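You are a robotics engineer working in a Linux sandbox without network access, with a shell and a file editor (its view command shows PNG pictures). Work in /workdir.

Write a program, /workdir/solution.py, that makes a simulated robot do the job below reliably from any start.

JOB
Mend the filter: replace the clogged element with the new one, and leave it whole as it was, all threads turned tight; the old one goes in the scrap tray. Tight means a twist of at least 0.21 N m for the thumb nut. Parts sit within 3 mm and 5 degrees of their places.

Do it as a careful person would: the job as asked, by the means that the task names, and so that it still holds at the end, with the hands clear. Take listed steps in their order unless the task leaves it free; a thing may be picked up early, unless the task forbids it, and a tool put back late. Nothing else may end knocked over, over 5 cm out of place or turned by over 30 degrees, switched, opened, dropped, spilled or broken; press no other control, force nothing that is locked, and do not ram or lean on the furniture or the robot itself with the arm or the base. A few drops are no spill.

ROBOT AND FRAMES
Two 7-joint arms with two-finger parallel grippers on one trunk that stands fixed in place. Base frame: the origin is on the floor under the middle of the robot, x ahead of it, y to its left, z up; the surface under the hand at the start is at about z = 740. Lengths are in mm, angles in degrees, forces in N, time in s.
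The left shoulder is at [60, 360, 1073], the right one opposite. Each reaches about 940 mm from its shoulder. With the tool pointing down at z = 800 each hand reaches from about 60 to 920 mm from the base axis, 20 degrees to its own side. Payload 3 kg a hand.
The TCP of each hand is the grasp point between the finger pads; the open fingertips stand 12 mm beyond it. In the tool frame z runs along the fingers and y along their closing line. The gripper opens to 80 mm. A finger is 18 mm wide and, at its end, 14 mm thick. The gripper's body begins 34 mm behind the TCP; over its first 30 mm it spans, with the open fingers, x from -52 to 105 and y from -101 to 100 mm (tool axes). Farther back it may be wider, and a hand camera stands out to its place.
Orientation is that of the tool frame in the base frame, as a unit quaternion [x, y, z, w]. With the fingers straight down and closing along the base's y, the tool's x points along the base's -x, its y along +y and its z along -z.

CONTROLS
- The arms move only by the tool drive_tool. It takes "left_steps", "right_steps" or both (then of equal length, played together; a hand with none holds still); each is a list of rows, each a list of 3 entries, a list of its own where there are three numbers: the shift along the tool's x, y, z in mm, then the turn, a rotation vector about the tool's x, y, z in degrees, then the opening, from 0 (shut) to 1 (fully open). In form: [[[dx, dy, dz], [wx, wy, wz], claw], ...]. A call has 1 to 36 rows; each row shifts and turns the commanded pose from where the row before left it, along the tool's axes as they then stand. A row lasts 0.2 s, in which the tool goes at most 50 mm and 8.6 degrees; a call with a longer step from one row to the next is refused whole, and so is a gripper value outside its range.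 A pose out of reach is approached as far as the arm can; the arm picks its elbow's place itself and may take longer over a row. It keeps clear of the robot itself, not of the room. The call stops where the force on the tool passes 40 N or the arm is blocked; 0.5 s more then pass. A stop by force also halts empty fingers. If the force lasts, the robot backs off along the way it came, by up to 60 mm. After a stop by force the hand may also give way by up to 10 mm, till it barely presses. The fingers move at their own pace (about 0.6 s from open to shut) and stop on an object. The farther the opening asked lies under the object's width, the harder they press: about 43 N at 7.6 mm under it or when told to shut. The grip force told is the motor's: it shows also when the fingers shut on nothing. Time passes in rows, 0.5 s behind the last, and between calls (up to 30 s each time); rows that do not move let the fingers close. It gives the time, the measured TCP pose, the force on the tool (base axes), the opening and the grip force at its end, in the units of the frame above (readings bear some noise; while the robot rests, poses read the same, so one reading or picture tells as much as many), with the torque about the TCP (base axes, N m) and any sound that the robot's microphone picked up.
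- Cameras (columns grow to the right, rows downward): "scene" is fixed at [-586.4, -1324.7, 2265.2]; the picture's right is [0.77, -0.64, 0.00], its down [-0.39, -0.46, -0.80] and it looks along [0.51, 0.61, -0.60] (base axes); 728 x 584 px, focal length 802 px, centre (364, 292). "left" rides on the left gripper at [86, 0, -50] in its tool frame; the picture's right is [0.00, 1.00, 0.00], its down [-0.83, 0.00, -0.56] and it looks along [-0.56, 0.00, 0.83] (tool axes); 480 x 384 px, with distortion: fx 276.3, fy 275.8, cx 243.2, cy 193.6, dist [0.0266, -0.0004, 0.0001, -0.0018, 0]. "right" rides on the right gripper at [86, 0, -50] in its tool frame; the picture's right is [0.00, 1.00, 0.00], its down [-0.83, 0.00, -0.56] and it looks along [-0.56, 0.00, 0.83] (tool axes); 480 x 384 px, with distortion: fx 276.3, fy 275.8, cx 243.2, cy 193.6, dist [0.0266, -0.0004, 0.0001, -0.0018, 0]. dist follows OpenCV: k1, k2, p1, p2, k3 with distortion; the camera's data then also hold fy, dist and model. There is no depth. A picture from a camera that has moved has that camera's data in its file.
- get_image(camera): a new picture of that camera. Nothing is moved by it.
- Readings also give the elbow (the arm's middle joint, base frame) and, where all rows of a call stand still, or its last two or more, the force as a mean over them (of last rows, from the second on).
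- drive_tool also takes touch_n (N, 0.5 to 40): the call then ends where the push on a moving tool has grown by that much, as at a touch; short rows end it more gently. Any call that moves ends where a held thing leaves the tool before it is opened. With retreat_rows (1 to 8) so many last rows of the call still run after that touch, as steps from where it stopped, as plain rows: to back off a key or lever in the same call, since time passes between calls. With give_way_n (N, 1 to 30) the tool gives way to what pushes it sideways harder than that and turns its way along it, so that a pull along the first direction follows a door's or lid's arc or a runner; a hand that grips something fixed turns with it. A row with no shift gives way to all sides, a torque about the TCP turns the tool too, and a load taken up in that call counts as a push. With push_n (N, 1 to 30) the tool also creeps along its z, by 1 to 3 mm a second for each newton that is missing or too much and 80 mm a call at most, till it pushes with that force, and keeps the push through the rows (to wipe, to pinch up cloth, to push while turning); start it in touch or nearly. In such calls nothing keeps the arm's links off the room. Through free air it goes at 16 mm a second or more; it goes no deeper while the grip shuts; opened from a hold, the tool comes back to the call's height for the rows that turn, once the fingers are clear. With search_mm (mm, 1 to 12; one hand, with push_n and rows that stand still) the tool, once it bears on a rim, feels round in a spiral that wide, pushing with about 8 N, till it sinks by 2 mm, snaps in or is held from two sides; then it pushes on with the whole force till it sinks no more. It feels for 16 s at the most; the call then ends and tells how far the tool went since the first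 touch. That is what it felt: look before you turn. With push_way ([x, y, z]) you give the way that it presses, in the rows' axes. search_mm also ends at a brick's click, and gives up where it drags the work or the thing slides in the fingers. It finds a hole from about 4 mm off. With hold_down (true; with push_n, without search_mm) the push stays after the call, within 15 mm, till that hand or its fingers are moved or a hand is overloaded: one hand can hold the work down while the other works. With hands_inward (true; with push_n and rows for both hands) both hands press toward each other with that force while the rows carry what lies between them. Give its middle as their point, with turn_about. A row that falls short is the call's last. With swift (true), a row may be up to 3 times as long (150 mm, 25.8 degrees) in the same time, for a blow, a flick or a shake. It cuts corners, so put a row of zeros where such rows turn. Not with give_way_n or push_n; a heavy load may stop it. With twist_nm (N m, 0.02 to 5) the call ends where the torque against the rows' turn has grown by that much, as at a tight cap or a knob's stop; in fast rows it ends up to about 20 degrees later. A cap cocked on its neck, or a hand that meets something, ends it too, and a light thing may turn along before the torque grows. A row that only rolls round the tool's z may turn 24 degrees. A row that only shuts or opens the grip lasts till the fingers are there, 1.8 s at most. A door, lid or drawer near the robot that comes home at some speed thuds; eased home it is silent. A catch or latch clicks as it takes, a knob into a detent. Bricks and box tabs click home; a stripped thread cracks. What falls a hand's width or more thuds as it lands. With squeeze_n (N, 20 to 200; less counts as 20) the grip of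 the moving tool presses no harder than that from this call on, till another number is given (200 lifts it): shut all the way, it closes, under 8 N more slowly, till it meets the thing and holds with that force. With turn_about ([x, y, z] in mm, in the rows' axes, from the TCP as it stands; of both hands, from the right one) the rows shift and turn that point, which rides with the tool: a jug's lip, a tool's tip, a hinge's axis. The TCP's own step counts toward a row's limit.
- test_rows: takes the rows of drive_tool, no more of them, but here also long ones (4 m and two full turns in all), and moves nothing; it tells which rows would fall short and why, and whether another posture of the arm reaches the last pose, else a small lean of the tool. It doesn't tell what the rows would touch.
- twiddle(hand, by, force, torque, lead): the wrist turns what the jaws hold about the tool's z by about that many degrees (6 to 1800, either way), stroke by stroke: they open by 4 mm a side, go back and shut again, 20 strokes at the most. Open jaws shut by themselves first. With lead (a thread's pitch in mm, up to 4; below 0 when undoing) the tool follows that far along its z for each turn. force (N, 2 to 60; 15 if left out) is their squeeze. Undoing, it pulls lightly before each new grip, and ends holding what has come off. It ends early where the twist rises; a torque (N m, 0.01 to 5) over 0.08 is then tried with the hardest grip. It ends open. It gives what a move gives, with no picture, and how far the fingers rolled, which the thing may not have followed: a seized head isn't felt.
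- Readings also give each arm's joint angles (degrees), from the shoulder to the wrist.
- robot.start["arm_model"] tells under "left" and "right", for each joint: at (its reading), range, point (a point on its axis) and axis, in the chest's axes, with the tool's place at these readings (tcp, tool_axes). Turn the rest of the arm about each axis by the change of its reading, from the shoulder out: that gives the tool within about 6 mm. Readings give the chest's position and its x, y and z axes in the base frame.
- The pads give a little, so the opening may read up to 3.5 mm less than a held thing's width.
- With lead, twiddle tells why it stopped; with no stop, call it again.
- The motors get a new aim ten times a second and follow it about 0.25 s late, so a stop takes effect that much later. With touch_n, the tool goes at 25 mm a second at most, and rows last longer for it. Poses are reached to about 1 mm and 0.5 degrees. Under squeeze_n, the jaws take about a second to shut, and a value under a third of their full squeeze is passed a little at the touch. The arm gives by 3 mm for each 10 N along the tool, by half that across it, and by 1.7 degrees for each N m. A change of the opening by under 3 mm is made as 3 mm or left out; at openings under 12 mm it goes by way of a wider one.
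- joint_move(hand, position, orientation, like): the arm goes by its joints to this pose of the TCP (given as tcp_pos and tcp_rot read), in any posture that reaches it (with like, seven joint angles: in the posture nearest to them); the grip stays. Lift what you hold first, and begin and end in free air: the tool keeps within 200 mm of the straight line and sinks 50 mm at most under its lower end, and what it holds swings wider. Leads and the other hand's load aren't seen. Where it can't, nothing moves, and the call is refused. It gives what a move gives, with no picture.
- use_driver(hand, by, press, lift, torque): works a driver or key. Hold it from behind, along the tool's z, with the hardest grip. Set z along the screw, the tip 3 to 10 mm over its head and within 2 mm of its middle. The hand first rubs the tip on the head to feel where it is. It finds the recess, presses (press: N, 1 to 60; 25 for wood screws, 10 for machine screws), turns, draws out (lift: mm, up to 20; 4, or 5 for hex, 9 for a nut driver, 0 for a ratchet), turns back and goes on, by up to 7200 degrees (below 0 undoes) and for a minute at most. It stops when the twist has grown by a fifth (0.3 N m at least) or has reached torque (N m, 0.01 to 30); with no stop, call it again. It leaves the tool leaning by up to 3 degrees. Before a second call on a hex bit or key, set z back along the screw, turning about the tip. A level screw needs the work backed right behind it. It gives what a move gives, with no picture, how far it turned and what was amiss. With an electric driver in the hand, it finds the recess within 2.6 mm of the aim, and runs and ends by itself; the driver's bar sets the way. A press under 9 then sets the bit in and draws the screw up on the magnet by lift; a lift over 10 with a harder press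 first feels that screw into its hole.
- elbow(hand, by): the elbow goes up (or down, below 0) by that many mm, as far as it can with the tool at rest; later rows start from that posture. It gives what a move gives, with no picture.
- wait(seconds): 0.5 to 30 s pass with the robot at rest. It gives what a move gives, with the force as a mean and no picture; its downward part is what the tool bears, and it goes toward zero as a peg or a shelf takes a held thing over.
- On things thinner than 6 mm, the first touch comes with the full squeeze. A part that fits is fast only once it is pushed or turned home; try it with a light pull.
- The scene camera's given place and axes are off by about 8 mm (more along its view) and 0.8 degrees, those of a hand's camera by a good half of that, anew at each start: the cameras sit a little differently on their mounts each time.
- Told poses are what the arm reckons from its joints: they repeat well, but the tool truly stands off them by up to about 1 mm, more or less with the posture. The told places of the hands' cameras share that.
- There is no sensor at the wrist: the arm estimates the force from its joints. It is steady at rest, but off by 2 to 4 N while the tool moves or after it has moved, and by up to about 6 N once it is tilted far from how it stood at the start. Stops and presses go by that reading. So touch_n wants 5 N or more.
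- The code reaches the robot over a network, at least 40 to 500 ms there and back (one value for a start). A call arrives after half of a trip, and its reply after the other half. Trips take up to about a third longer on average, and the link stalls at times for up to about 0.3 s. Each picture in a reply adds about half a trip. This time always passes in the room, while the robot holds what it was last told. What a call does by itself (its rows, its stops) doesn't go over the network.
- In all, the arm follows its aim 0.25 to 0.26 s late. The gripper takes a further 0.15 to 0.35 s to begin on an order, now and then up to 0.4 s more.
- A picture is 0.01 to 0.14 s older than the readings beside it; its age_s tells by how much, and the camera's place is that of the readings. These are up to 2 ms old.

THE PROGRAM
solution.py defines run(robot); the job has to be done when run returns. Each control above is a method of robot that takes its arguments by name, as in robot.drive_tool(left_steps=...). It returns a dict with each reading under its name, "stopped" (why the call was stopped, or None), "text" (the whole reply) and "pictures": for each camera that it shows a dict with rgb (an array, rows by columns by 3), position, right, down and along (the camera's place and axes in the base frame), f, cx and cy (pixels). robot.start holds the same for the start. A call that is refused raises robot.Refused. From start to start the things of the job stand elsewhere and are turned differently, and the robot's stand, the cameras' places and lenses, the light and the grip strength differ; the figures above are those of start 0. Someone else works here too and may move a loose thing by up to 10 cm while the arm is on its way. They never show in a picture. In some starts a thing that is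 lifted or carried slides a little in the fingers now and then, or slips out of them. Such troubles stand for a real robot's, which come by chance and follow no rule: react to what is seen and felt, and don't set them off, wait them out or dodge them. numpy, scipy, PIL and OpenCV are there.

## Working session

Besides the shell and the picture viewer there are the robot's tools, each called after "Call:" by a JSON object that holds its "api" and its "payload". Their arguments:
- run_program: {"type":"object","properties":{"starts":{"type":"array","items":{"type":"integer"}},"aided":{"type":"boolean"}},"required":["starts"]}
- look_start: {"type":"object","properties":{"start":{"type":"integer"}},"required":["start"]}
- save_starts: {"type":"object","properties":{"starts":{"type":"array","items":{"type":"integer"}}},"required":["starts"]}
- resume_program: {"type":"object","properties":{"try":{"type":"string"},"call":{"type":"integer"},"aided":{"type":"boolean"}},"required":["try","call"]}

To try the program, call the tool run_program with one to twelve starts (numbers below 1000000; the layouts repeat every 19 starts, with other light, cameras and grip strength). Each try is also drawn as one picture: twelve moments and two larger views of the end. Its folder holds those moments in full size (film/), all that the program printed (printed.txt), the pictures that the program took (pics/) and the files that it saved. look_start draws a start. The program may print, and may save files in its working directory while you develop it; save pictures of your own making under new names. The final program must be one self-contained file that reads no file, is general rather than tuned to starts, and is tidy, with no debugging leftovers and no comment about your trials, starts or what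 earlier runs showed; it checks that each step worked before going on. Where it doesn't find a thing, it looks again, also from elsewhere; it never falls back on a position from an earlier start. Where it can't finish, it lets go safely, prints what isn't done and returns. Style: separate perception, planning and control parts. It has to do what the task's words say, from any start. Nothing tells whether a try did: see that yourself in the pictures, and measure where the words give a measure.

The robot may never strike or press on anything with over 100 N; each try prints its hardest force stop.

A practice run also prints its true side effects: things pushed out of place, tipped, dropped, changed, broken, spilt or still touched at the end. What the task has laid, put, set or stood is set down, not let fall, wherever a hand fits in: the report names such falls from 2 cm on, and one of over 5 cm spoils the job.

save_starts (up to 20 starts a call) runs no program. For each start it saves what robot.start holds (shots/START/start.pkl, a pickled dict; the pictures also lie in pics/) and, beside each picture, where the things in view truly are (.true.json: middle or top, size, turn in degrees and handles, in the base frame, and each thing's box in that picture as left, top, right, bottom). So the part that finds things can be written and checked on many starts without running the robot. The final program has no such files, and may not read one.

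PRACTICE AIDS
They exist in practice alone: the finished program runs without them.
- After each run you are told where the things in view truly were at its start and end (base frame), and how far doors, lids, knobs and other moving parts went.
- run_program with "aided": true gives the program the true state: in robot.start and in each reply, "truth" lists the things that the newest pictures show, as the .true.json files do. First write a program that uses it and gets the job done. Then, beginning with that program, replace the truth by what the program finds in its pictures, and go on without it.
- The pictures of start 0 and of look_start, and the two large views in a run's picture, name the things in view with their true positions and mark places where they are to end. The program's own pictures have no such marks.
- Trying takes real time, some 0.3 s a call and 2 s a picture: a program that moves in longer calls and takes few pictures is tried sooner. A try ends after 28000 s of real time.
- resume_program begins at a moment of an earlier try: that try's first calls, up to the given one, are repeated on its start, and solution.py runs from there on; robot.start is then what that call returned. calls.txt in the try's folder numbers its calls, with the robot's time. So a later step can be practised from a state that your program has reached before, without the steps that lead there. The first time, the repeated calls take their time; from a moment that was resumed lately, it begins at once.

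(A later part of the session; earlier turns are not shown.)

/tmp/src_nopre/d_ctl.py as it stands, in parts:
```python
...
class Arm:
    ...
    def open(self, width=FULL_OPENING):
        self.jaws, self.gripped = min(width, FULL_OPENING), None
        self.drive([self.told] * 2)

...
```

```bash
cd /workdir && cat src/e_job.py
```

```text
# ---------------------------------------------------------------------------- the job

BENCH, ASIDE, IN_TRAY = "on the bench", "out of the way", "in the scrap tray"
ON_ROD, TIGHT = "on the filter", "screwed tight"
THREAD_START = ROD_TIP - 4
SEEN, SURE = 0.4, 0.6       # scores at which a fit is believed, and needs no further look
SURVEY = ((450, 200, 12), (450, -40, 12), (650, 80, 10), (650, -160, 10), (450, 420, 25), (430, 80, 30))
SIGHTINGS = ((40, 0, (10, 0, 135)), (40, 0, (0, 0, 45)), (85, 0, (20, 35, 75)), (85, 28, (-5, 0, 70)),
             (-10, 0, (20, -35, 75)), (-80, 0, (0, 0, 45)), (-110, 0, (0, 60, 170)),
             (-170, 0, (0, 20, 60)), (-170, 28, (-5, 0, 70)))
SWEEP = ((0, 0), (0, 300), (0, -250), (-200, 100), (0, 600), (200, 350), (-200, 450))


class Job:
    def __init__(self, robot):
        self.robot = robot
        self.arm = Arm(robot, "left")
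        self.scene = Scene()
        self.plan = Planner(self.arm.chain, self.scene)
        self.mount, self.white, self.overview = Pose(np.zeros(3)), None, []
        self.load = None        # the held thing and its pose in the tool's frame
        self.hints = {}         # the last pose of a thing that is not in the scene
        self.shoves = 0         # pushes in a row that haven't freed a thing
        self.left_to_do = [(NUT, BENCH), (COVER, BENCH), (RETAINER, BENCH), (OLD, IN_TRAY),
                           (NEW, ON_ROD), (RETAINER, ON_ROD), (COVER, ON_ROD), (NUT, TIGHT)]

    def mend(self):
        Arm(self.robot, "right").travel([Aim(np.array([280.0, -540.0, 1250.0]), -35)])
        self.find_filter()
        self.find_the_rest()
        for _ in range(40):
            thing, goal = self.left_to_do[0]
            try:
                if goal == TIGHT:
                    self.tighten()
                    return
                self.bring(thing, goal)
                self.left_to_do.pop(0)
            except Blocked as blocked:
                self.make_room(*blocked.args)
        raise Stuck("the parts keep getting in each other's way")

    def make_room(self, thing, others):
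        """Plan to move other parts aside, and to put back those that were in their final places."""
        print(f"{thing.name}: blocked by the {' and the '.join(other.name for other in others)}")
        self.plan.blocked, pending = thing, [step[0] for step in self.left_to_do]
        back = [(other, IN_TRAY if other is OLD else ON_ROD) for other in others[::-1] if other not in pending]
        self.left_to_do[:0] = [(part, ASIDE) for part in others + ([thing] if back else [])] + back

    # looking

    def look(self):
        return View(self.arm.picture(), self.arm.pose, self.arm.opening, self.mount, self.white)

    def go(self, aims, hover=0.0):
        """Go to the first aim that can be reached, or so far above it; tell which, or None."""
        for aim in aims:
            way = self.plan.route(self.arm.aim, self.arm.joints, aim.shifted(UP * hover), self.arm.jaws,
                                  self.load, aim)
            if way:
                self.arm.travel(way)
                return aim
        return None

    def straighten(self):
        """Undo the drift of the elbow, high above everything."""
        if self.arm.contorted:
            here = self.arm.aim
            high = here.at_least(self.scene.bench + (420 if self.load else 360))
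            inward = high.at + unit((self.arm.chain.points[0] - high.at) * [1, 1, 0]) * 130
            tilt = here.tilt if self.load else 0
            if not self.go([Aim(high.at, here.yaw, tilt), Aim(inward, here.yaw, tilt)]):
                self.arm.travel([high])
            self.arm.straighten()

    def look_from(self, aims):
        """A picture from the first aim that can be reached, or None."""
        try:
            if not self.go(aims):
                return None
        except OutOfReach as why:
            print(why)
        return self.look()

    def look_at(self, target, distance, rolls):
        """Pictures of a point from several sides."""
        views, used = [], []
        self.straighten()
        for roll in rolls:
            if view := self.look_from(self.plan.viewpoints(target, distance, roll, used)):
                views.append(view)
                used.append(self.arm.aim.yaw)
        return views

    def find_filter(self):
        """Find the thumb nut, and by its hole the rod and the camera's true place on the hand."""
        for x, y, tilt in SURVEY:
            if view := self.look_from([Aim(np.array([x, y, 1190.0]), 0, tilt)]):
                self.overview.append(view)
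            if len(self.overview) >= 2:
                fits = spatial_poses(NUT, self.overview[-3:], [600, 0, 910], (360, 400, 60), leans=[0])
                if fits and fits[0].score > SEEN and self.calibrate(fits[0].at):
                    return
        raise Stuck("the filter wasn't found")

    def calibrate(self, nut):
        sightings = []
        for roll, tilt, in_tool in SIGHTINGS:
            aim = aim_to_see(nut + UP * NUT.height, in_tool, self.arm.chain.bearing(nut) + roll, tilt)
            if view := self.look_from([aim]):
                sight = sight_of_hole(view, nut)
                if sight is not None:
                    sightings.append((view, sight))
                elif not sightings:
                    return False
        if len(sightings) < 5:
            return False
        mount, nut, misfit = solve_mount(sightings, nut)
        if misfit > 0.6:
            return False
        rod = nut - UP * NUT.seat
        for view in self.overview:
            view.remount(mount)
        self.mount, self.white, self.scene.rod = mount, bench_colour(self.overview, rod), rod
        for view in self.overview:
            view.remount(mount, self.white)
        self.scene.places = {thing: Pose(rod + UP * thing.seat) for thing in (NUT, COVER, RETAINER, OLD, ROD)}
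        return True

    def find_the_rest(self):
        rod, places = self.scene.rod, self.scene.places
        wanted = {LEAFLET: ([280, 0, 0], (220, 300), 16), TRAY: ([0, 0, 0], (300, 350), 10),
                  NEW: ([0, 0, 0], (300, 400), 5)}
        for shift, roll in (((0, 170, 0), 30), ((40, -120, 0), -30), ((0, 0, 0), -150), ((-150, 100, 0), 30)):
            self.overview += self.look_at(rod + shift, 430, [roll])
            for thing, (offset, half, step) in list(wanted.items()):
                fits = resting_poses(thing, self.overview[-3:], rod + offset, half, thing.rests[:1], step)
                self.believe(thing, fits, places[thing].score if thing in places else SEEN)
                if thing in places and places[thing].score > SURE:
                    del wanted[thing]
            if not wanted:
                break
        places[FILTER_BASE] = pose_of_base(self.overview, rod)
        spots = grid(rod + [0, 120, 0], (220, 420, 0), 20)
        self.scene.bare = spots[bare_bench(self.overview, spots, 35)]
        if TRAY not in places:
            raise Stuck("the scrap tray wasn't found")
        if NEW not in places:
            self.hints[NEW] = Pose(rod)
            self.search(NEW)

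    def believe(self, thing, fits, least=SEEN):
        """Enter the best fit that is good and possible in the scene; tell whether there was one.

        The nut looks the same from both ends, so it is taken to point as it last did."""
        fits = best_first(fit for fit in fits if fit.score > least and self.scene.possible(thing, fit))
        if fits:
            last = self.scene.places.get(thing) or self.hints.get(thing)
            turned = thing is NUT and fits[0].axes[:, 2] @ last.axes[:, 2] < 0
            self.scene.places[thing] = thing.reversed(fits[0]) if turned else fits[0]
        return bool(fits)

    def see_again(self, thing, pose):
        """Check in a new picture that a thing is about where it should be, and note just where."""
        self.scene.places.pop(thing, None)
        self.hints[thing] = pose
        views = [self.look()]
        if gap_xy(pose.at, self.scene.rod) < 10 and pose.lean < 3 and thing.play < 1:
            fits = pose_on_rod(thing, views, self.scene.rod)
        else:
            fits = [pose_near(thing, pose, views)]
        if not self.believe(thing, fits, SEEN if pose.lean < 6 else 0.3):
            raise Setback("it isn't where it should be")
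        return self.scene.places[thing]

    def has_moved(self, thing, views):
        """Note the new place of a thing that the views clearly show to have been moved."""
        pose = self.scene.places[thing]
        middle, stayed = thing.middle(pose), pose_near(thing, pose, views).score
        if stayed > SURE or not any(view.shows(middle) for view in views):
            return False
        step, least = (10, SURE) if thing is TRAY else (5, 0.5)
        fits = resting_poses(thing, views, [*middle[:2], self.scene.bench], (120, 120), step=step)
        return self.believe(thing, [fit for fit in fits if gap_xy(thing.middle(fit), middle) > 10],
                            max(stayed + 0.15, least))

    def candidates(self, thing, views, near, half):
        scene = self.scene
        fits = resting_poses(thing, views, [near[0], near[1], scene.bench], (half, half))
        if gap_xy(near, scene.places[TRAY].at) < half + 70:
            in_tray = resting_poses(thing, views, scene.places[TRAY].at + UP * TRAY_FLOOR, (65, 65))
            fits = [fit for fit in fits if not scene.over_tray(thing, fit)]
            fits += [fit for fit in in_tray if scene.over_tray(thing, fit)]
        if gap_xy(near, scene.rod) < half + 40:
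            fits += pose_on_rod(thing, views, scene.rod)
        return fits

    def search(self, thing):
        """Look for a thing, first where it was last and then all over the bench, twice from other sides."""
        last = np.array([*thing.middle(self.hints[thing])[:2], self.scene.bench + 30])
        sweep = [(last, 330, 200)] + [(self.scene.rod + [x, y, 30], 430, 280) for x, y in SWEEP]
        for rolls in ((30, -70), (-150, 80)):
            for centre, distance, half in sweep:
                if any(self.inspect(thing, near, rolls[::-1])
                       for near in self.suspects(thing, self.look_at(centre, distance, rolls), centre, half)):
                    return
        raise Stuck(f"the {thing.name} is lost")

    def suspects(self, thing, views, centre, half):
        """The two likeliest places of a thing in some wide views."""
        fits = [fit for view in views for fit in self.candidates(thing, [view], centre, half)]
        if len(views) > 1:
            fits += spatial_poses(thing, views, centre + UP * 60, (half, half, 90))
        places = []
        for fit in best_first(fits):
            middle = thing.middle(fit)
            if fit.score > 0.3 and self.scene.possible(thing, fit) and all(gap_xy(middle, p) > 50 for p in places):
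                places.append(middle)
        return places[:2]

    def inspect(self, thing, near, rolls):
        """Settle from close views how a thing lies, and whether its fall has moved others."""
        views = self.look_at(near, 270, rolls)
        if len(views) < 2:
            return False
        fits = self.candidates(thing, views, near, 70)
        for fit in spatial_poses(thing, views, near, (70, 70, 60)):
            fit.score -= 0.06
            fits.append(fit)
        if not self.believe(thing, fits):
            return False
        for other in self.scene.loose + [TRAY]:
            if other is not thing and (other is TRAY or not self.scene.in_tray(other)):
                self.has_moved(other, views)
        return True

    # handling

    def arrived(self, thing, goal):
        scene, pose = self.scene, self.scene.places[thing]
        if goal == IN_TRAY:
            return scene.in_tray(thing)
        height = pose.at[2] - scene.bench
        if goal == BENCH:
            return pose.lean < 3 and height < 3 and not scene.in_tray(thing)
        highest = THREAD_START + 2 if thing is NUT else thing.seat + 2.2
        return scene.around_rod(thing) and gap_xy(pose.at, scene.rod) < 2 and pose.lean < 4 and height < highest

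    def bring(self, thing, goal):
        """Take a thing to its goal, whatever happens to it on the way, and see that it is there.

        It goes by way of the bench if it has toppled, or if its hold doesn't serve at the goal.
        If it has fallen into its final place, it is set down there anew."""
        put = {IN_TRAY: self.put_in_tray, ON_ROD: self.put_on_rod}.get(goal, self.put_on_bench)
        tries, moved, fell = 0, False, False
        for _ in range(24):
            try:
                if not self.load:
                    if thing not in self.scene.places:
                        self.search(thing)
                    anew = fell and goal != BENCH and self.plan.approach(thing, self.arm.aim, self.arm.joints)
                    if (moved if goal == ASIDE else self.arrived(thing, goal)) and not anew:
                        return
                    toppled = self.scene.places[thing].lean > 6
                    tries = 0 if toppled and goal != IN_TRAY else 2
                    self.pick(thing)
                    moved, fell = True, False
                tries -= 1
                if tries < 0 or not put(thing):
                    if not self.put_on_bench(thing):
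                        raise Setback("there is no room to set it down")
                    self.scene.places.pop(thing, None)
            except Setback as why:
                print(f"{thing.name}: {why}")
                fell = bool(self.load) and not self.arm.gripped
                self.back_off(thing)
        raise Stuck(f"the {thing.name} couldn't be put {goal}")

    def back_off(self, thing):
        """After a setback: rise, and forget the thing's place unless it is still held."""
        for _ in range(3):
            try:
                if not (self.load and self.arm.gripped):
                    if self.load:
                        self.hints[thing], self.load = self.arm.pose @ self.load[1], None
                    elif thing in self.scene.places:
                        self.hints[thing] = self.scene.places.pop(thing)
                    self.arm.open(max(self.arm.jaws, self.arm.opening + 8, thing.width + 12))
                level = self.scene.bench + ROD_TIP + 30 + (thing.grip if self.load else 0)
                self.arm.travel([self.arm.aim.at_least(level)], 15)
                self.straighten()
                return
            except Setback as why:
                print(f"{thing.name}: {why}")

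    def approach(self, thing):
        """Bring the open jaws around a thing; tell which grasp that is."""
        arm, plan = self.arm, self.plan
        self.straighten()
        found = plan.approach(thing, arm.aim, arm.joints)
        if not found:
            plan.failed = []
            if not self.scene.around_rod(thing):
                self.free(thing)
            raise Setback("the hand can't get at it there")
        grasp, aim, arm.jaws, way = found
        arm.travel(way)
        plan.failed.append(aim)
        self.descend(thing, grasp.pose, aim)
        return grasp

    def free(self, thing):
        """Push a thing out of a tight place; where that doesn't help, have others moved."""
        arm = self.arm
        self.shoves += 1
        found = self.shoves % 4 and self.plan.shove(thing, arm.aim, arm.joints)
        if not found:
            others = self.plan.in_the_way(thing, arm.aim, arm.joints)
            if others:
                raise Blocked(thing, others)
            return
        way, aim, push = found
        arm.open(0)
        arm.travel(way)
        if not arm.feel(aim, 10):
            arm.feel(aim.shifted(push), 20)
            self.scene.places[thing] = self.scene.places[thing].shifted((arm.pose.at - aim.at) * [1, 1, 0])
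            arm.feel(aim, 20)
        arm.rise(70)

    def descend(self, thing, pose, aim):
        seen = self.see_again(thing, pose)
        grip = UP * grip_of(thing, pose)[0]
        shift = seen.place(grip) - pose.place(grip)
        if np.linalg.norm(shift) > 3 and gap_xy(self.see_again(thing, seen).at, seen.at) > 1.5:
            raise Setback("it is moving")
        aim = aim.shifted(shift)
        self.arm.travel([aim.shifted(UP * 45)])
        if self.arm.feel(aim, 10) and self.arm.pose.at[2] > aim.at[2] + 3:
            raise Setback("the hand met something on its way down")

    def pick(self, thing):
        arm, scene = self.arm, self.scene
        grasp = self.approach(thing)
        on_rod = scene.around_rod(thing)
        held = centred(arm.pose.inverse() @ scene.places[thing])
        if thing is NUT and on_rod:
            self.unscrew()
        arm.close(grasp.width, grasp.slack)
        if arm.feel(arm.aim.shifted(UP * 5), 20):
            raise Setback("it is held fast")
        self.load, self.plan.failed, self.shoves = (thing, held), [], 0
        if thing is self.plan.blocked:
            self.plan.blocked = None
        del scene.places[thing]
        foot = (arm.pose @ held).at[2] - scene.bench
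        arm.rise(max(ROD_TIP + 30 - foot, 20) if on_rod else 35, 15 if on_rod else 25)

    def unscrew(self):
        for _ in range(6):
            stop = self.arm.twiddle(by=-1800, force=30, lead=-1.0)
            if "come off" in stop:
                return
            if stop:
                break
        raise Setback("it hasn't come off")

    def check_hold(self, foot, aim):
        """Look how the held thing sits in the fingers; the aim that then stands it on a point."""
        thing, held = self.load
        self.load = (thing, pose_in_hand(thing, held, self.look()))
        return aim_to_stand(*self.load, foot, aim.yaw, aim.tilt)

    def let_go(self, rise):
        """Open and rise; tell where the thing should now be."""
        (thing, held), arm = self.load, self.arm
        pose = arm.pose @ held
        self.hints[thing], self.load = pose, None
        arm.open(arm.opening + 14)
        arm.rise(rise)
        return pose

    def set_down(self, thing, foot, aim):
        aim = self.check_hold(foot, aim)
        self.arm.travel([aim.shifted(UP * 35)])
        if not self.arm.feel(aim.shifted(-UP * 12)):
            raise Setback("nothing bears it")
        pose = self.let_go(75)
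        if pose.lean < 25:
            self.see_again(thing, Pose(np.array([pose.at[0], pose.at[1], foot[2]])))

    def put_on_bench(self, thing):
        for aim, spot in self.plan.set_downs(thing, self.load[1], self.arm.opening + 14, self.arm.aim.yaw):
            if self.go([aim], 35):
                self.set_down(thing, spot, aim)
                return True
        return False

    def put_in_tray(self, thing):
        for _ in range(3):
            floor = self.scene.places[TRAY].at + UP * TRAY_FLOOR
            aims = self.plan.deliveries(thing, self.load[1], floor, self.arm.aim.tilt)
            aim = self.go(self.plan.ranked(aims, self.arm.opening + 14, self.scene.cloud(), self.arm.aim.yaw), 70)
            if not aim:
                return False
            if not self.has_moved(TRAY, [self.look()]):
                self.set_down(thing, floor, aim)
                self.has_moved(TRAY, [self.look()])
                return True
        raise Setback("the tray doesn't stay in its place")

    def put_on_rod(self, thing):
        arm, held = self.arm, self.load[1]
        tilt, seat = upright_tilt(held), self.scene.rod + UP * (THREAD_START if thing is NUT else thing.seat)
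        if not thing.rod_tilts[0] <= tilt <= thing.rod_tilts[1]:
            return False
        hover = self.scene.bench + ROD_TIP + 30 - seat[2]
        aims = self.plan.deliveries(thing, held, seat, tilt, (-50, 95) if thing is NUT else ROLL_RANGE)
        aim = self.go(self.plan.ranked(aims, arm.opening + 14, self.plan.obstacles(True), arm.aim.yaw), hover)
        if not aim:
            return False
        aim = self.check_hold(seat, aim)
        arm.travel([aim.shifted(UP * (hover - 10))])
        for _ in range(3):
            arm.feel(Aim(np.array([*arm.aim.at[:2], aim.at[2] - 6]), aim.yaw, aim.tilt))
            if arm.pose.at[2] - aim.at[2] > 1.8:
                arm.feel_for_hole()
            if arm.pose.at[2] - aim.at[2] <= 1.8:
                break
        proud = arm.pose.at[2] - aim.at[2]
        if proud > 25:
            raise Setback("it doesn't go onto the rod")
        if thing is NUT and proud < -3.5:
            print(f"{NUT.name}: it slides over the thread, so it is upside down")
            self.load = (NUT, NUT.reversed(self.load[1]))
            arm.rise(hover - proud, 10)
            return False
        if thing is NUT:
            arm.roll(120, 8, push_n=5, push_way=arm.down_in_tool(), twist_nm=0.5)
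            if not arm.feel(arm.aim.shifted(UP * 7), 6):
                raise Setback("its thread hasn't caught")
        pose = self.let_go(max(70, self.scene.bench + ROD_TIP + 30 - arm.pose.at[2]))
        if proud <= 1.8:
            self.see_again(thing, Pose(np.array([pose.at[0], pose.at[1], seat[2]])))
        return True

    def screw_down(self):
        for _ in range(6):
            stop = self.arm.twiddle(by=1800, force=20, lead=1.0, torque=0.3)
            if "twist" in stop:
                return
            if stop:
                break
        raise Setback("it isn't down yet")

    def tighten(self):
        """Screw the nut down, prove the twist with a slow stroke, and see that it is as low as before."""
        arm = self.arm
        for _ in range(5):
            try:
                self.bring(NUT, ON_ROD)
                self.approach(NUT)
                self.screw_down()
                arm.open(NUT.width + 14)
                if arm.aim.yaw - arm.chain.bearing(arm.aim.at) < ROLL_RANGE[0] + 40:
                    arm.roll(-72, 8)
                arm.close(NUT.width)
                tight = arm.roll(25, 0.7, twist_nm=0.45)
                arm.open(NUT.width + 14)
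                arm.rise(70)
                height = self.see_again(NUT, self.scene.places[NUT]).at[2] - self.scene.bench
                if tight and height > NUT.seat + 2:
                    raise Stuck("the nut is tight, but higher than it was")
                if tight:
                    return
            except Setback as why:
                print(f"{NUT.name}: {why}")
                self.back_off(NUT)
        raise Stuck("the nut didn't get tight")

    def leave(self):
        """Set down what is still held, open the jaws and lift the hand clear."""
        if self.load and self.arm.gripped:
            try:
                if not self.put_on_bench(self.load[0]):
                    self.arm.feel(Aim(np.array([*self.arm.aim.at[:2], self.scene.bench]),
                                      self.arm.aim.yaw, self.arm.aim.tilt))
            except Setback as why:
                print(why)
        self.arm.open(self.arm.opening + 14)
        if self.scene.rod is not None:
            self.arm.travel([self.arm.aim.at_least(self.scene.bench + ROD_TIP + 150)])


def run(robot):
    job = Job(robot)
    try:
        job.mend()
        print("The filter is mended, and the clogged element is in the scrap tray.")
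    except (Stuck, Setback) as why:
        print(f"Stopped: {why}. Not done: {', '.join(f'{thing.name} {goal}' for thing, goal in job.left_to_do)}.")
    try:
        job.leave()
    except Setback as why:
        print(f"The hand isn't clear: {why}")
```

```bash
cd /workdir && ls runs/027_start36/pics | grep png | tr '\n' ' ' | cut -c1-1500; sed -n 60,140p runs/027_start36/calls.txt | tr '\n' ';'; sed -n 175,235p src/c_plan.py
```

```text
000_left.png 000_right.png 000_scene.png 003_left.png 006_left.png 008_left.png 010_left.png 013_left.png 015_left.png 018_left.png 020_left.png 023_left.png 025_left.png 027_left.png 033_left.png 036_left.png 038_left.png 052_left.png 058_left.png 060_left.png 068_left.png 072_left.png 074_left.png 082_left.png 088_left.png 090_left.png 098_left.png 099_left.png 104_left.png 105_left.png 107_left.png 120_left.png 122_left.png 124_left.png 126_left.png 129_left.png 136_left.png 142_left.png 144_left.png 154_left.png 156_left.png 158_left.png 160_left.png 164_left.png 166_left.png 168_left.png 170_left.png 174_left.png 176_left.png 178_left.png 180_left.png 184_left.png 186_left.png 188_left.png 190_left.png 194_left.png 196_left.png 198_left.png 200_left.png 204_left.png 206_left.png 208_left.png 210_left.png 216_left.png 218_left.png 220_left.png 222_left.png 226_left.png 228_left.png 230_left.png 232_left.png 236_left.png 238_left.png 240_left.png 242_left.png 246_left.png 248_left.png 250_left.png 252_left.png 256_left.png 258_left.png 260_left.png 262_left.png 266_left.png 268_left.png 270_left.png 272_left.png 275_left.png 278_left.png 280_left.png 282_left.png 285_left.png 287_left.png 289_left.png 292_left.png 295_left.png 297_left.png 299_left.png 301_left.png 305_left.png 307_left.png 309_left.png 311_left.png 316_left.png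 318_left.png 321_left.png 323_left.png 326_left.png 328_left.png 330_left.png 332_left.png 336_left.png 338_left.png 340_left.png 342_left.png 345
60 274.7 s drive_tool;61 275.0 s get_image;62 276.1 s drive_tool;63 278.8 s drive_tool;64 280.9 s drive_tool;65 281.8 s drive_tool;66 283.8 s drive_tool;67 287.4 s drive_tool;68 287.7 s get_image;69 288.9 s drive_tool;70 291.5 s drive_tool;71 293.1 s drive_tool;72 294.4 s drive_tool;73 294.7 s get_image;74 299.4 s drive_tool;75 299.6 s get_image;76 300.9 s drive_tool;77 303.5 s drive_tool;78 305.6 s drive_tool;79 306.6 s drive_tool;80 309.3 s drive_tool;81 312.5 s drive_tool;82 312.8 s get_image;83 313.2 s get_image;84 314.5 s drive_tool;85 317.3 s drive_tool;86 318.8 s drive_tool;87 320.2 s drive_tool;88 320.4 s get_image;89 320.9 s get_image;90 325.0 s drive_tool;91 325.2 s get_image;92 326.4 s drive_tool;93 328.9 s drive_tool;94 331.0 s drive_tool;95 332.0 s drive_tool;96 333.1 s drive_tool;97 335.5 s drive_tool;98 337.3 s drive_tool;99 339.4 s drive_tool;100 340.4 s joint_move;101 345.5 s drive_tool;102 345.7 s get_image;103 349.3 s drive_tool;104 349.6 s get_image;105 356.9 s drive_tool;106 357.1 s get_image;107 360.7 s drive_tool;108 361.0 s get_image;109 368.1 s drive_tool;110 368.4 s get_image;111 369.5 s drive_tool;112 372.1 s drive_tool;113 374.4 s drive_tool;114 375.3 s drive_tool;115 376.5 s drive_tool;116 379.1 s drive_tool;117 379.4 s get_image;118 380.6 s drive_tool;119 387.4 s drive_tool;120 388.8 s drive_tool;121 390.3 s drive_tool;122 390.6 s get_image;123 395.3 s drive_tool;124 395.6 s get_image;125 396.7 s drive_tool;126 399.4 s drive_tool;127 401.1 s drive_tool;128 402.1 s drive_tool;129 403.3 s drive_tool;130 406.3 s drive_tool;131 407.8 s drive_tool;132 409.6 s drive_tool;133 409.9 s get_image;134 413.4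 s drive_tool;135 413.7 s get_image;136 417.0 s drive_tool;137 417.3 s get_image;138 421.3 s drive_tool;139 421.6 s get_image;140 453.3 s drive_tool;
    @property
    def loose(self):
        return [thing for thing in PARTS if thing in self.places and not self.around_rod(thing)]

    def over_tray(self, thing, pose, margin=0):
        middle = self.places[TRAY].inverse().place(thing.middle(pose))
        return bool((np.abs(middle[:2]) < TRAY.pieces[0].ring.max(axis=0) - margin).all())

    def in_tray(self, thing):
        pose = self.places[thing]
        return self.over_tray(thing, pose, 12) and thing.middle(pose)[2] < self.bench + 45

    def possible(self, thing, pose):
        """Whether a thing could be there: not inside another one, and not behind the leaflet."""
        middle = thing.middle(pose)
        if middle[2] < self.bench + 40 and gap_xy(middle, self.rod) < 38 + min(thing.radius, thing.height / 2):
            return False
        if LEAFLET in self.places and thing is not LEAFLET:
            on_sheet = self.places[LEAFLET].inverse().place(middle)
            if on_sheet[2] < 5 and abs(on_sheet[1]) < LEAFLET.pieces[0].ring[:, 1].max():
                return False
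        twin = self.places.get({OLD: NEW, NEW: OLD}.get(thing))
        return twin is None or np.linalg.norm(thing.middle(twin) - middle) > 35

    def without(self, things):
        return Scene(self.rod, {thing: pose for thing, pose in self.places.items() if thing not in things}, self.bare)

    def cloud(self, *without):
        """Points on everything that is known to be in the way."""
        return np.vstack([surface(thing, pose) for thing, pose in self.places.items() if thing not in without]
                         + [np.zeros((0, 3))])


@dataclass
class Grasp:
    """Ways to take a thing at a pose that differ only in the hand's yaw."""
    pose: Pose
    aims: list
    width: float
    slack: float = 5.0      # how far the shut jaws may be from that width

    @property
    def awkwardness(self):
        """How far the hand's tilt, with the thing upright, is from the middle of its range."""
        return abs(upright_tilt(self.aims[0].pose.inverse() @ self.pose) - 10)


class Planner:
    """Chooses poses of the hand and routes to them."""

    def __init__(self, chain, scene):
        self.chain, self.scene = chain, scene
        self.failed = []        # aims at which taking a thing hasn't worked
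        self.blocked = None     # the thing for which room is being made

    def yaws(self, at, only=None, rolls=ROLL_RANGE):
        low, high = self.chain.bearing(at) + np.array(rolls)
        if only is None:
            return np.arange(low, high + 1, 14)
        return [yaw for yaw in only + 360 * np.arange(-2, 3) if low - 8 <= yaw <= high + 8]
```

```bash
cd /workdir && cat src/d_ctl.py
```

```text
# ---------------------------------------------------------------------------- control

class Setback(Exception):
    """A step didn't work; a new look and another try may help."""


class OutOfReach(Setback):
    """The hand ended short of its aim, without meeting anything."""


class Blocked(Exception):
    """A part can't be taken before others are moved; its arguments: the part and those others."""


class Stuck(Exception):
    """The job can't be finished."""


class Arm:
    """Moves one hand and keeps its latest readings."""

    def __init__(self, robot, side):
        self.robot, self.side, self.reply = robot, side, robot.start
        chest = Pose(np.array(robot.start["chest position"]), np.array(robot.start["chest axes"]).T)
        self.chain = Chain(robot.start["arm_model"][side], chest)
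        self.told = self.pose
        self.jaws = FULL_OPENING
        self.gripped = None

    def reading(self, name):
        return np.array(self.reply[f"{self.side}_{name}"], float)

    @property
    def pose(self):
        return Pose(self.reading("tcp_pos"), Rotation.from_quat(self.reading("tcp_rot")).as_matrix())

    @property
    def joints(self):
        return self.reading("joint angles")

    @property
    def opening(self):
        return float(self.reading("opening"))

    @property
    def aim(self):
        axes = self.told.axes
        yaw = np.degrees(np.arctan2(-axes[0, 1], axes[1, 1]))
        yaw += 360 * round((self.joints[6] + self.chain.bearing(self.told.at) - yaw) / 360)
        return Aim(self.told.at, float(yaw), float(np.degrees(np.arctan2(axes[2, 0], -axes[2, 2]))))

    def call(self, control, **arguments):
        """Run a control; tell why it stopped, if it did."""
        try:
            self.reply = getattr(self.robot, control)(**arguments)
        except self.robot.Refused as refusal:
            raise Setback(f"{control} was refused: {refusal}") from refusal
        return self.reply["stopped"] or ""

    def drive(self, poses, **options):
        """Drive through poses, one a row. Tells why it stopped; raises where a held thing is gone."""
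        for first in range(0, len(poses), 36):
            rows = []
            for pose in poses[first:first + 36]:
                step, self.told = self.told.inverse() @ pose, pose
                rows.append([step.at.tolist(), np.degrees(Rotation.from_matrix(step.axes).as_rotvec()).tolist(),
                             self.jaws / FULL_OPENING])
            try:
                stop = self.call("drive_tool", **{f"{self.side}_steps": rows}, **options)
            except Setback:
                self.told = self.pose
                raise
            if not stop and "push_n" not in options and np.linalg.norm(self.pose.at - self.told.at) > 10:
                stop = "fell short"
            self.trust_readings(1.0 if stop or "push_n" in options else 0.25)
            if self.gripped and ("left the tool" in stop or self.opening < self.gripped - 7):
                self.gripped = None
                raise Setback("it slipped out of the fingers")
            if stop:
                return stop
        return ""

    def trust_readings(self, share):
        """Draw the pose that the arm is believed to be told toward the one that it reads."""
        off = self.told.inverse() @ self.pose
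        spin = Rotation.from_rotvec(Rotation.from_matrix(off.axes).as_rotvec() * share).as_matrix()
        self.told = self.told @ Pose(off.at * share, spin)

    def travel(self, way, step=40.0):
        """Go through free air by way of some aims, with a pause at each corner."""
        poses, here = [], self.aim
        for aim in way:
            if np.linalg.norm(aim.at - here.at) + abs(aim.yaw - here.yaw) + abs(aim.tilt - here.tilt) > 0.3:
                poses += poses[-1:] + [between.pose for between in here.steps_to(aim, step, 8)]
                here = aim
        stop = self.drive(poses)
        if stop:
            raise (OutOfReach if stop == "fell short" else Setback)(f"the hand didn't get through: {stop}")

    def feel(self, aim, force=7.0):
        """Go slowly toward an aim; tell whether the hand met something."""
        return bool(self.drive([step.pose for step in self.aim.steps_to(aim, 5, 2)], touch_n=force))

    def rise(self, by, step=25.0):
        self.travel([self.aim.shifted(UP * by)], step)

    def open(self, width=FULL_OPENING):
        self.jaws, self.gripped = min(width, FULL_OPENING), None
        self.drive([self.told] * 2)

    def close(self, width, slack=5.0):
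        """Shut the jaws; raise unless they stop at the expected width."""
        self.jaws, self.gripped = 0.0, None
        self.drive([self.told] * 2)
        if abs(self.opening - width) > slack:
            raise Setback(f"the jaws closed to {self.opening:.0f} mm, not {width:.0f}")
        self.gripped = self.opening

    def down_in_tool(self):
        return (-self.told.axes[2]).tolist()

    def feel_for_hole(self):
        self.drive([self.told] * 3, push_n=8, search_mm=5, push_way=self.down_in_tool())

    def roll(self, by, step, **options):
        """Turn the upright hand clockwise as seen from above; tell whether the twist stopped it."""
        aim = self.aim
        rolled = aim.steps_to(Aim(aim.at, aim.yaw - by, aim.tilt), 1, step)
        return "torque" in self.drive([between.pose for between in rolled], **options)

    def twiddle(self, **arguments):
        """Turn a nut stroke by stroke; tell why it stopped."""
        stop = self.call("twiddle", hand=self.side, **arguments)
        self.trust_readings(1.0)
        holds = self.reading("grasp_force") > 5 and self.opening > 10
        self.jaws, self.gripped = (0.0, self.opening) if holds else (self.opening, None)
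        return stop

    @property
    def contorted(self):
        return abs(self.joints[2]) > 35 or abs(self.joints[4]) > 70

    def straighten(self):
        """Bring the elbow back into the upright plane through the hand; needs free air around it."""
        aim, joints = self.aim, self.joints
        bearing = self.chain.bearing(aim.at)
        self.call("joint_move", hand=self.side, position=aim.at.tolist(),
                  orientation=Rotation.from_matrix(aim.pose.axes).as_quat().tolist(),
                  like=[-bearing, 0.0, 0.0, joints[3], 0.0, joints[5], aim.yaw - bearing])
        self.trust_readings(1.0)

    def picture(self):
        return self.robot.get_image(camera=self.side)["pictures"][self.side]
```

```bash
cd /workdir && python - <<'E'
from PIL import Image
names=['129','136','142','144','154','156','158','160','164']
W=Image.new('RGB',(480*3,384*3))
for i,n in enumerate(names):
    W.paste(Image.open(f'runs/027_start36/pics/{n}_left.png').convert('RGB'),(480*(i%3),384*(i//3)))
W.save('dev/m36.png')
E
cat runs/027_start36/pics/154_left.json; echo; sed -n 235,255p src/c_plan.py; cat dev/rv.py | head -40; cat dev/mock2.py
```

```text
{"position": [450.2, 160.6, 1072.5], "right": [-0.1134, 0.9936, -0.0009], "down": [0.8213, 0.0942, 0.5628], "along": [0.5592, 0.0631, -0.8266], "f": 276.3, "cx": 243.2, "cy": 193.6, "fy": 275.8, "dist": [0.0266, -0.0004, 0.0001, -0.0018, 0], "model": "radial", "age_s": 0.034}
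        return [yaw for yaw in only + 360 * np.arange(-2, 3) if low - 8 <= yaw <= high + 8]

    def over_bench(self, aim, opening, load=None):
        """The height over the bench of the hand, less a margin, or of what it holds."""
        if self.scene.rod is None:
            return np.inf
        tool = aim.pose
        heights = [lowest_corner(tool, HAND_BOXES) - 5, lowest_corner(tool, finger_boxes(opening)) - 1]
        if load:
            heights.append(lowest_edge(load[0], tool @ load[1]))
        return min(heights) - self.scene.bench

    def room(self, aim, opening, cloud):
        """The least clearance of the hand on its way straight down to an aim."""
        if self.over_bench(aim, opening) < 0:
            return -99
        tool = aim.pose
        room = clearance(tool, opening, cloud)
        rises = (15, 40, 90) if room > -3 else ()
        return min([room] + [clearance(tool.shifted(UP * rise), opening, cloud) for rise in rises])

import pickle,sys,time,glob
exec(open('/workdir/final.py').read())
np.set_printoptions(precision=1,suppress=True,linewidth=170)
def runviews(run):
    d=f'/workdir/runs/{run}'; R=pickle.load(open(d+'/rec.pkl','rb'))
    fs=[f for f in sorted(glob.glob(d+'/pics/*_left.png'),key=lambda f:int(f.split('/')[-1].split('_')[0])) if not f.endswith('/000_left.png')]
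    import json
    P=np.array([json.load(open(f[:-3]+'json'))['position'] for f in fs]); pick=[]; i=0
    for r in R['rec']:
        while np.linalg.norm(P[i]-r['pic']['position'])>0.3: i+=1
        pick.append(fs[i]); i+=1
    fs=pick
    V={}
    for f,r in zip(fs,R['rec']):
        v=View({**r['pic'],'rgb':cv2.imread(f)[...,::-1].copy()},Pose(*r['tool']),r['opening'],Pose(*R['mount']),R['white']); v.truth=r['truth']; v.n=r['n']; V[r['n']]=v
    return V,R['rod']
def draw(v,fits=(),sc=1.5,gain=None):
    im=cv2.resize(v.picture['rgb'],None,fx=sc,fy=sc,interpolation=cv2.INTER_CUBIC); im=np.clip(im*(gain or 150/np.percentile(im,70)),0,255).astype(np.uint8)
    for th,p in fits:
        for pc in th.pieces:
            P,N,W=outline(pc,p.at[None],p.axes[None],v); uv=v.project(P[0][W[0]>0])
            for u in uv:
                if np.isfinite(u).all(): cv2.circle(im,tuple(np.round(((u+.5)*sc-.5)*8).astype(int)),8,(0,255,0),-1,cv2.LINE_AA,3)
    cv2.putText(im,str(v.n),(4,14),0,.5,(255,255,0)); return im
def sheet(ims,cols,path='/tmp/s.png'):
    ims=list(ims)
    while len(ims)%cols: ims.append(ims[0]*0)
    cv2.imwrite(path,np.vstack([np.hstack(ims[i:i+cols]) for i in range(0,len(ims),cols)])[...,::-1])
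import sys; ARG=sys.argv[1:]
exec(open('dev/mock.py').read().split("if __name__")[0])
import builtins
def settle(t,p,scene):
    m=t.middle(p); z=scene.bench+(4 if scene.over_tray(t,p) else 0); tip={NUT:58,RETAINER:68,COVER:30}.get(t,35)
    if p.lean<tip or (t in(NUT,OLD,NEW) and p.lean>180-tip): return Pose(np.array([m[0],m[1],z]))
    lean,h=t.rests[1] if p.lean<170 else t.rests[-1]
    R=turn('z',np.degrees(np.arctan2(p.axes[1,2],p.axes[0,2])))@turn('y',lean); a=m-R[:,2]*t.height/2
    return Pose(np.array([a[0],a[1],z+h]),R)
def case(seed,only=None):
    rng=np.random.default_rng(seed); n=seed%19
    steps=[0,1,2,3,4,5,6,7]; k=int(rng.choice(only or steps)); info=[]
    def edit(j,r):
        bring=j.bring; st={'done':False}
        true={}; cnt=[0]
        j.dropped=lambda t:true[t]
        bo=j.back_off
        def back(t):
            if t in j.scene.places: true[t]=j.scene.places[t]
            cnt[0]+=1; j.out.append('SH%s'%(t.middle(true[t])-j.scene.rod)[:2].round().tolist())
            if cnt[0]>5: raise Stuck('unreachable')
            bo(t)
        j.back_off=back
        def b(t,goal):
            if not st['done'] and len(j.left_to_do)==8-k:
                st['done']=True; sc=j.scene; sc.places.pop(t); cl=sc.cloud()
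                while 1:
                    lean,h=t.rests[rng.integers(len(t.rests))] if rng.random()<.4 else t.rests[1]
                    R=turn('z',rng.uniform(0,360))@turn('y',lean); a=rng.uniform(0,2*np.pi); d=rng.uniform(55,190)
                    m=sc.rod+d*np.array([np.cos(a),np.sin(a),0]); p=Pose(m-R[:,2]*t.height/2*[1,1,0]+UP*h,R)
                    if sc.over_tray(t,p): p.at[2]+=4
                    own=p.inverse().place(cl); dist=np.maximum(np.hypot(own[:,0],own[:,1])-t.radius,np.abs(own[:,2]-t.height/2)-t.height/2)
                    if dist.min()>1 and sc.possible(t,p) and m[0]>sc.rod[0]-130 and m[1]>sc.rod[1]-230: break
                sc.places[t]=p; info.append((k,t.name,(m-sc.rod)[:2].round().tolist(),lean,round(np.degrees(np.arctan2(R[1,2],R[0,2])))))
                j.out.append('@@')
            return bring(t,goal)
        j.bring=b
        lg=j.let_go
        def let_go(rise):
            t=j.load[0]; p=lg(rise); true[t]=settle(t,p,j.scene); return p
        j.let_go=let_go
    LOG.clear(); mock(n,edit); s=' '.join(LOG); res=LOG[-1]
    toks=res.split(); cnt=res.count('>')
    builtins.print(seed,'OK' if ' ok ' in res else 'FAIL',*info,'carries',cnt,toks[toks.index('jm')+2],'|',[x[-30:] for x in LOG[:-1] if x!='||' and 'get at' not in x][:3],'shoves',res.count('SH['), '' if ' ok ' in res and cnt<11 else (res[:60] if 'FAIL' in res else '')+' '+res.split('@@')[-1][:int(ARG[2]) if len(ARG)>2 else 0],flush=True)
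import re
LOG=[]
def print(*a): LOG.append(' '.join(map(str,a)))
for seed in range(int(ARG[0]),int(ARG[1])): case(seed)
```

View /workdir/dev/m36.png

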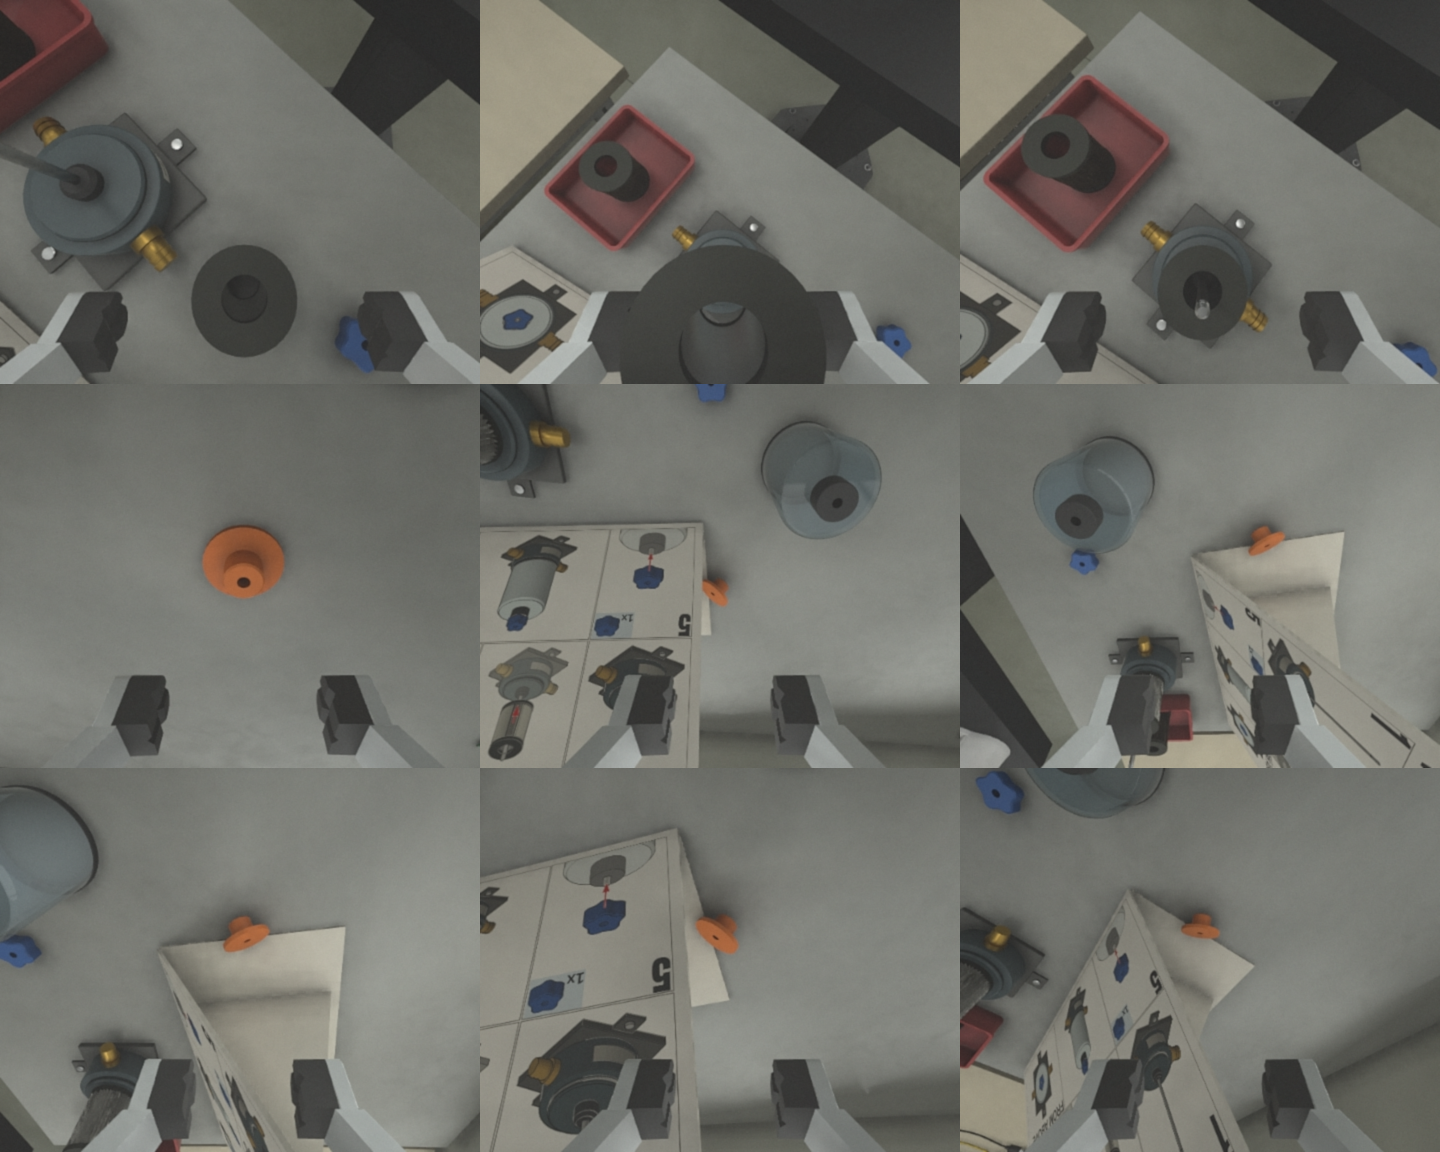

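```bash
cd /workdir && cat dev/mock.py; cat build.sh; sed -n 255,275p src/c_plan.py
```

```text
import pickle,json,sys,time,glob
exec(open('final.py').read())
np.set_printoptions(precision=0,suppress=True,linewidth=200)
class Mock:
    class Refused(Exception): pass
    def __init__(s,n):
        s.start=pickle.load(open(f'shots/{n}/start.pkl','rb')); s.st={k:v for k,v in s.start.items() if k!='pictures'}; s.job=None; s.rows=0; s.minroom=99; s.carry=0
        s.T=pickle.load(open('dev/layouts.pkl','rb'))[n]
        s.ch={k:Chain(s.start['arm_model'][k],Pose(np.array(s.start['chest position']))) for k in('left','right')}
    def drive_tool(s,left_steps=None,right_steps=None,**o):
        k='left' if left_steps else 'right'; rows=left_steps or right_steps; st=s.st=dict(s.st); st['stopped']=None
        p=Pose(np.array(st[k+'_tcp_pos']),Rotation.from_quat(st[k+'_tcp_rot']).as_matrix()); q=np.array(st[k+'_joint angles']); ch=s.ch[k]
        for d,w,c in rows:
            assert np.linalg.norm(d)<=50 and np.linalg.norm(w)<=8.6,(d,w)
            p0=p; p=p@Pose(np.array(d),Rotation.from_rotvec(np.radians(w)).as_matrix()); s.rows+=1; j=s.job
            if j and j.load: s.carry+=1
            for _ in range(3):
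                tool,points,axes=ch.forward(q); miss=np.r_[(p.at-tool.at)/300,Rotation.from_matrix(p.axes@tool.axes.T).as_rotvec()]
                J=np.vstack([np.cross(axes,tool.at-points).T/300,axes.T]); q=q+np.degrees(J.T@np.linalg.solve(J@J.T+1e-4*np.eye(6),miss))
            s.minroom=min(s.minroom,ch.room(q).min())
            if 'touch_n' in o and j.load:
                th,h=j.load; P=p@h; z=surface(th,P)[:,2].min()-750
                fl=(166 if th is NUT else th.seat) if gap_xy(P.at,j.scene.rod)<10 else 4 if gap_xy(P.at,j.scene.places[TRAY].at)<50 else 0
                if z<fl: p.at=p.at+UP*(fl-z); st['stopped']='touch'; break
                if p.at[2]>p0.at[2]+1 and th is NUT: p=p0; st['stopped']='touch'; break
        st[k+'_tcp_pos']=p.at; st[k+'_tcp_rot']=Rotation.from_matrix(p.axes).as_quat(); st[k+'_joint angles']=q
        st[k+'_opening']=max(c*80,s.w if c==0 else 0)
        if o.get('twist_nm')==0.45: st['stopped']='torque'
        return st
    def joint_move(s,hand,position,orientation,like):
        q=np.array(like); q[1]=10; p=Pose(np.array(position),Rotation.from_quat(orientation).as_matrix()); ch=s.ch['left']; s.jm=getattr(s,'jm',0)+1
        for _ in range(30):
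            tool,points,axes=ch.forward(q); miss=np.r_[(p.at-tool.at)/300,Rotation.from_matrix(p.axes@tool.axes.T).as_rotvec()]
            J=np.vstack([np.cross(axes,tool.at-points).T/300,axes.T]); q=q+np.degrees(J.T@np.linalg.solve(J@J.T+1e-3*np.eye(6),miss))*0.5
        s.st=dict(s.st); s.st['left_joint angles']=q; return s.st
    def twiddle(s,by,**o):
        st=s.st=dict(s.st); st["stopped"]="twist" if by>0 else "come off"; st['left_grasp_force']=30*(by<0); st['left_opening']=30 if by<0 else 48
        st['left_tcp_pos']=st['left_tcp_pos']+UP*(-6*np.sign(by))
        if by>0: s.job.scene.places[NUT].at[2]=910
        return st
def bare_bench(v,spots,r): return np.ones(len(spots),bool)
def pose_in_hand(t,h,v): return h
def mock(n,edit=None,verbose=False):
    r=Mock(n); T=r.T; out=[]
    class J(Job):
        def look(s): return 1
        def find_filter(s):
            s.go([Aim(np.array([450,-40,1190.]),0,12)]); F=[t['centre'] for k,t in T.items() if k in('thumb nut','filter cover')]
            F=F[0] if F else np.array(T['scrap tray']['centre'])+[10,160,0]
            nut=np.array([*F[:2],910.]); ok=''
            for roll,tilt,it in SIGHTINGS: ok+='x' if s.go([aim_to_see(nut+UP*16,it,s.arm.chain.bearing(nut)+roll,tilt)]) else '-'
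            out.append(ok); s.scene.rod=nut-UP*160; s.scene.places={t:Pose(s.scene.rod+UP*t.seat) for t in (NUT,COVER,RETAINER,OLD,ROD,FILTER_BASE)}
        def find_the_rest(s):
            out.append(str(len(s.look_at(s.scene.rod+[0,170,0],430,[30])))); P=s.scene.places; P[TRAY]=Pose(s.scene.rod+[-10,-160,0]); L=T['leaflet']; R=turn('z',L['yaw']+90)
            P[LEAFLET]=Pose(np.array(L['centre'])-29.5*R[:,0],R@turn('y',-63)); P[NEW]=Pose(np.array([*T['new element']['centre'][:2],750.]))
            g=grid(s.scene.rod+[0,120,0],(220,420,0),20); d=g-s.scene.rod; cl=s.scene.cloud()
            s.scene.bare=g[(d[:,0]>-90)&(d[:,1]>-200)&(np.linalg.norm(g[:,None,:2]-cl[:,:2],axis=-1).min(axis=1)>35)]
        def see_again(s,t,p): s.scene.places[t]=p; return p
        def has_moved(s,*a): return False
        def straighten(s): Job.straighten(s)
        def search(s,t): s.scene.places[t]=s.dropped(t)
        def approach(s,t):
            w=Job.approach(s,t); r.w=w.width; a=s.arm.aim; out.append('%s<%.0f/%.0f'%(t.name[:3],a.yaw-s.arm.chain.bearing(a.at),a.tilt)); return w
        def let_go(s,rise):
            a=s.arm.aim; p=s.last=Job.let_go(s,rise); out.append('>%.0f,%.0f@%.0f/%.0f%s'%(*(p.at-s.scene.rod)[:2],a.yaw-s.arm.chain.bearing(a.at),a.tilt,' L%.0f'%p.lean if p.lean>1 else '')); return p
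    globals()['resting_poses']=lambda *a,**k:[]
    j=r.job=J(r); j.out=out; r.w=0; t=time.time()
    if edit: edit(j,r)
    try: j.mend(); res='ok'
    except (Stuck,Setback) as e: res='FAIL '+str(e)
    print(n,res,j.scene.rod[:2],'rows',r.rows,r.carry,'room %.0f'%r.minroom,'jm',getattr(r,'jm',0),'%.0fs'%(time.time()-t),' '.join(out))
if __name__=='__main__':
    for n in map(int,sys.argv[1:]):
        try: mock(n)
        except AttributeError as e: print(n,'ERR',e)
#!/bin/bash
cd /workdir; cat src/a_base.py src/b_see.py src/c_plan.py src/d_ctl.py src/e_job.py > final.py
if [ "$1" = final ]; then cp final.py solution.py; else cat final.py dev/wrap.py $1 > solution.py; fi
python -c "import ast;ast.parse(open('solution.py').read())"; python -m pyflakes final.py 2>/dev/null; wc -l final.py

    def cost(self, aim, opening, cloud, yaw):
        """Low for an aim that is roomy, well within reach and near the present yaw."""
        stretch = self.chain.stretch(aim)
        room = self.room(aim, opening, cloud) if 0.33 < stretch < 0.985 else -99
        roll = aim.yaw - self.chain.bearing(aim.at)
        cost = 0.1 * abs(aim.yaw - yaw) + 0.05 * abs(roll - np.mean(ROLL_RANGE)) + 400 * max(stretch - 0.92, 0)
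        return cost - 2 * min(room, 12) if room > -3 else np.inf

    def ranked(self, aims, opening, cloud, yaw):
        return cheapest(aims, [self.cost(aim, opening, cloud, yaw) for aim in aims])

    def viewpoints(self, target, distance, roll, used):
        """Aims that show a point, best first: near a roll, unhidden, and away from the yaws used."""
        cloud = self.scene.cloud()
        screens = cloud[cloud[:, 2] > target[2] + 15] - target
        aims = [aim_to_see(target, CAMERA + far * np.array([-0.47, 0, 0.88]), yaw, 0)
                for far in (distance, distance + 80) for yaw in self.yaws(target)]
        aims = [aim for aim in aims if aim.at[0] > CLEAR_OF_TRUNK and self.room(aim, FULL_OPENING, cloud) > 10]
        costs = []
        for aim in aims:
```

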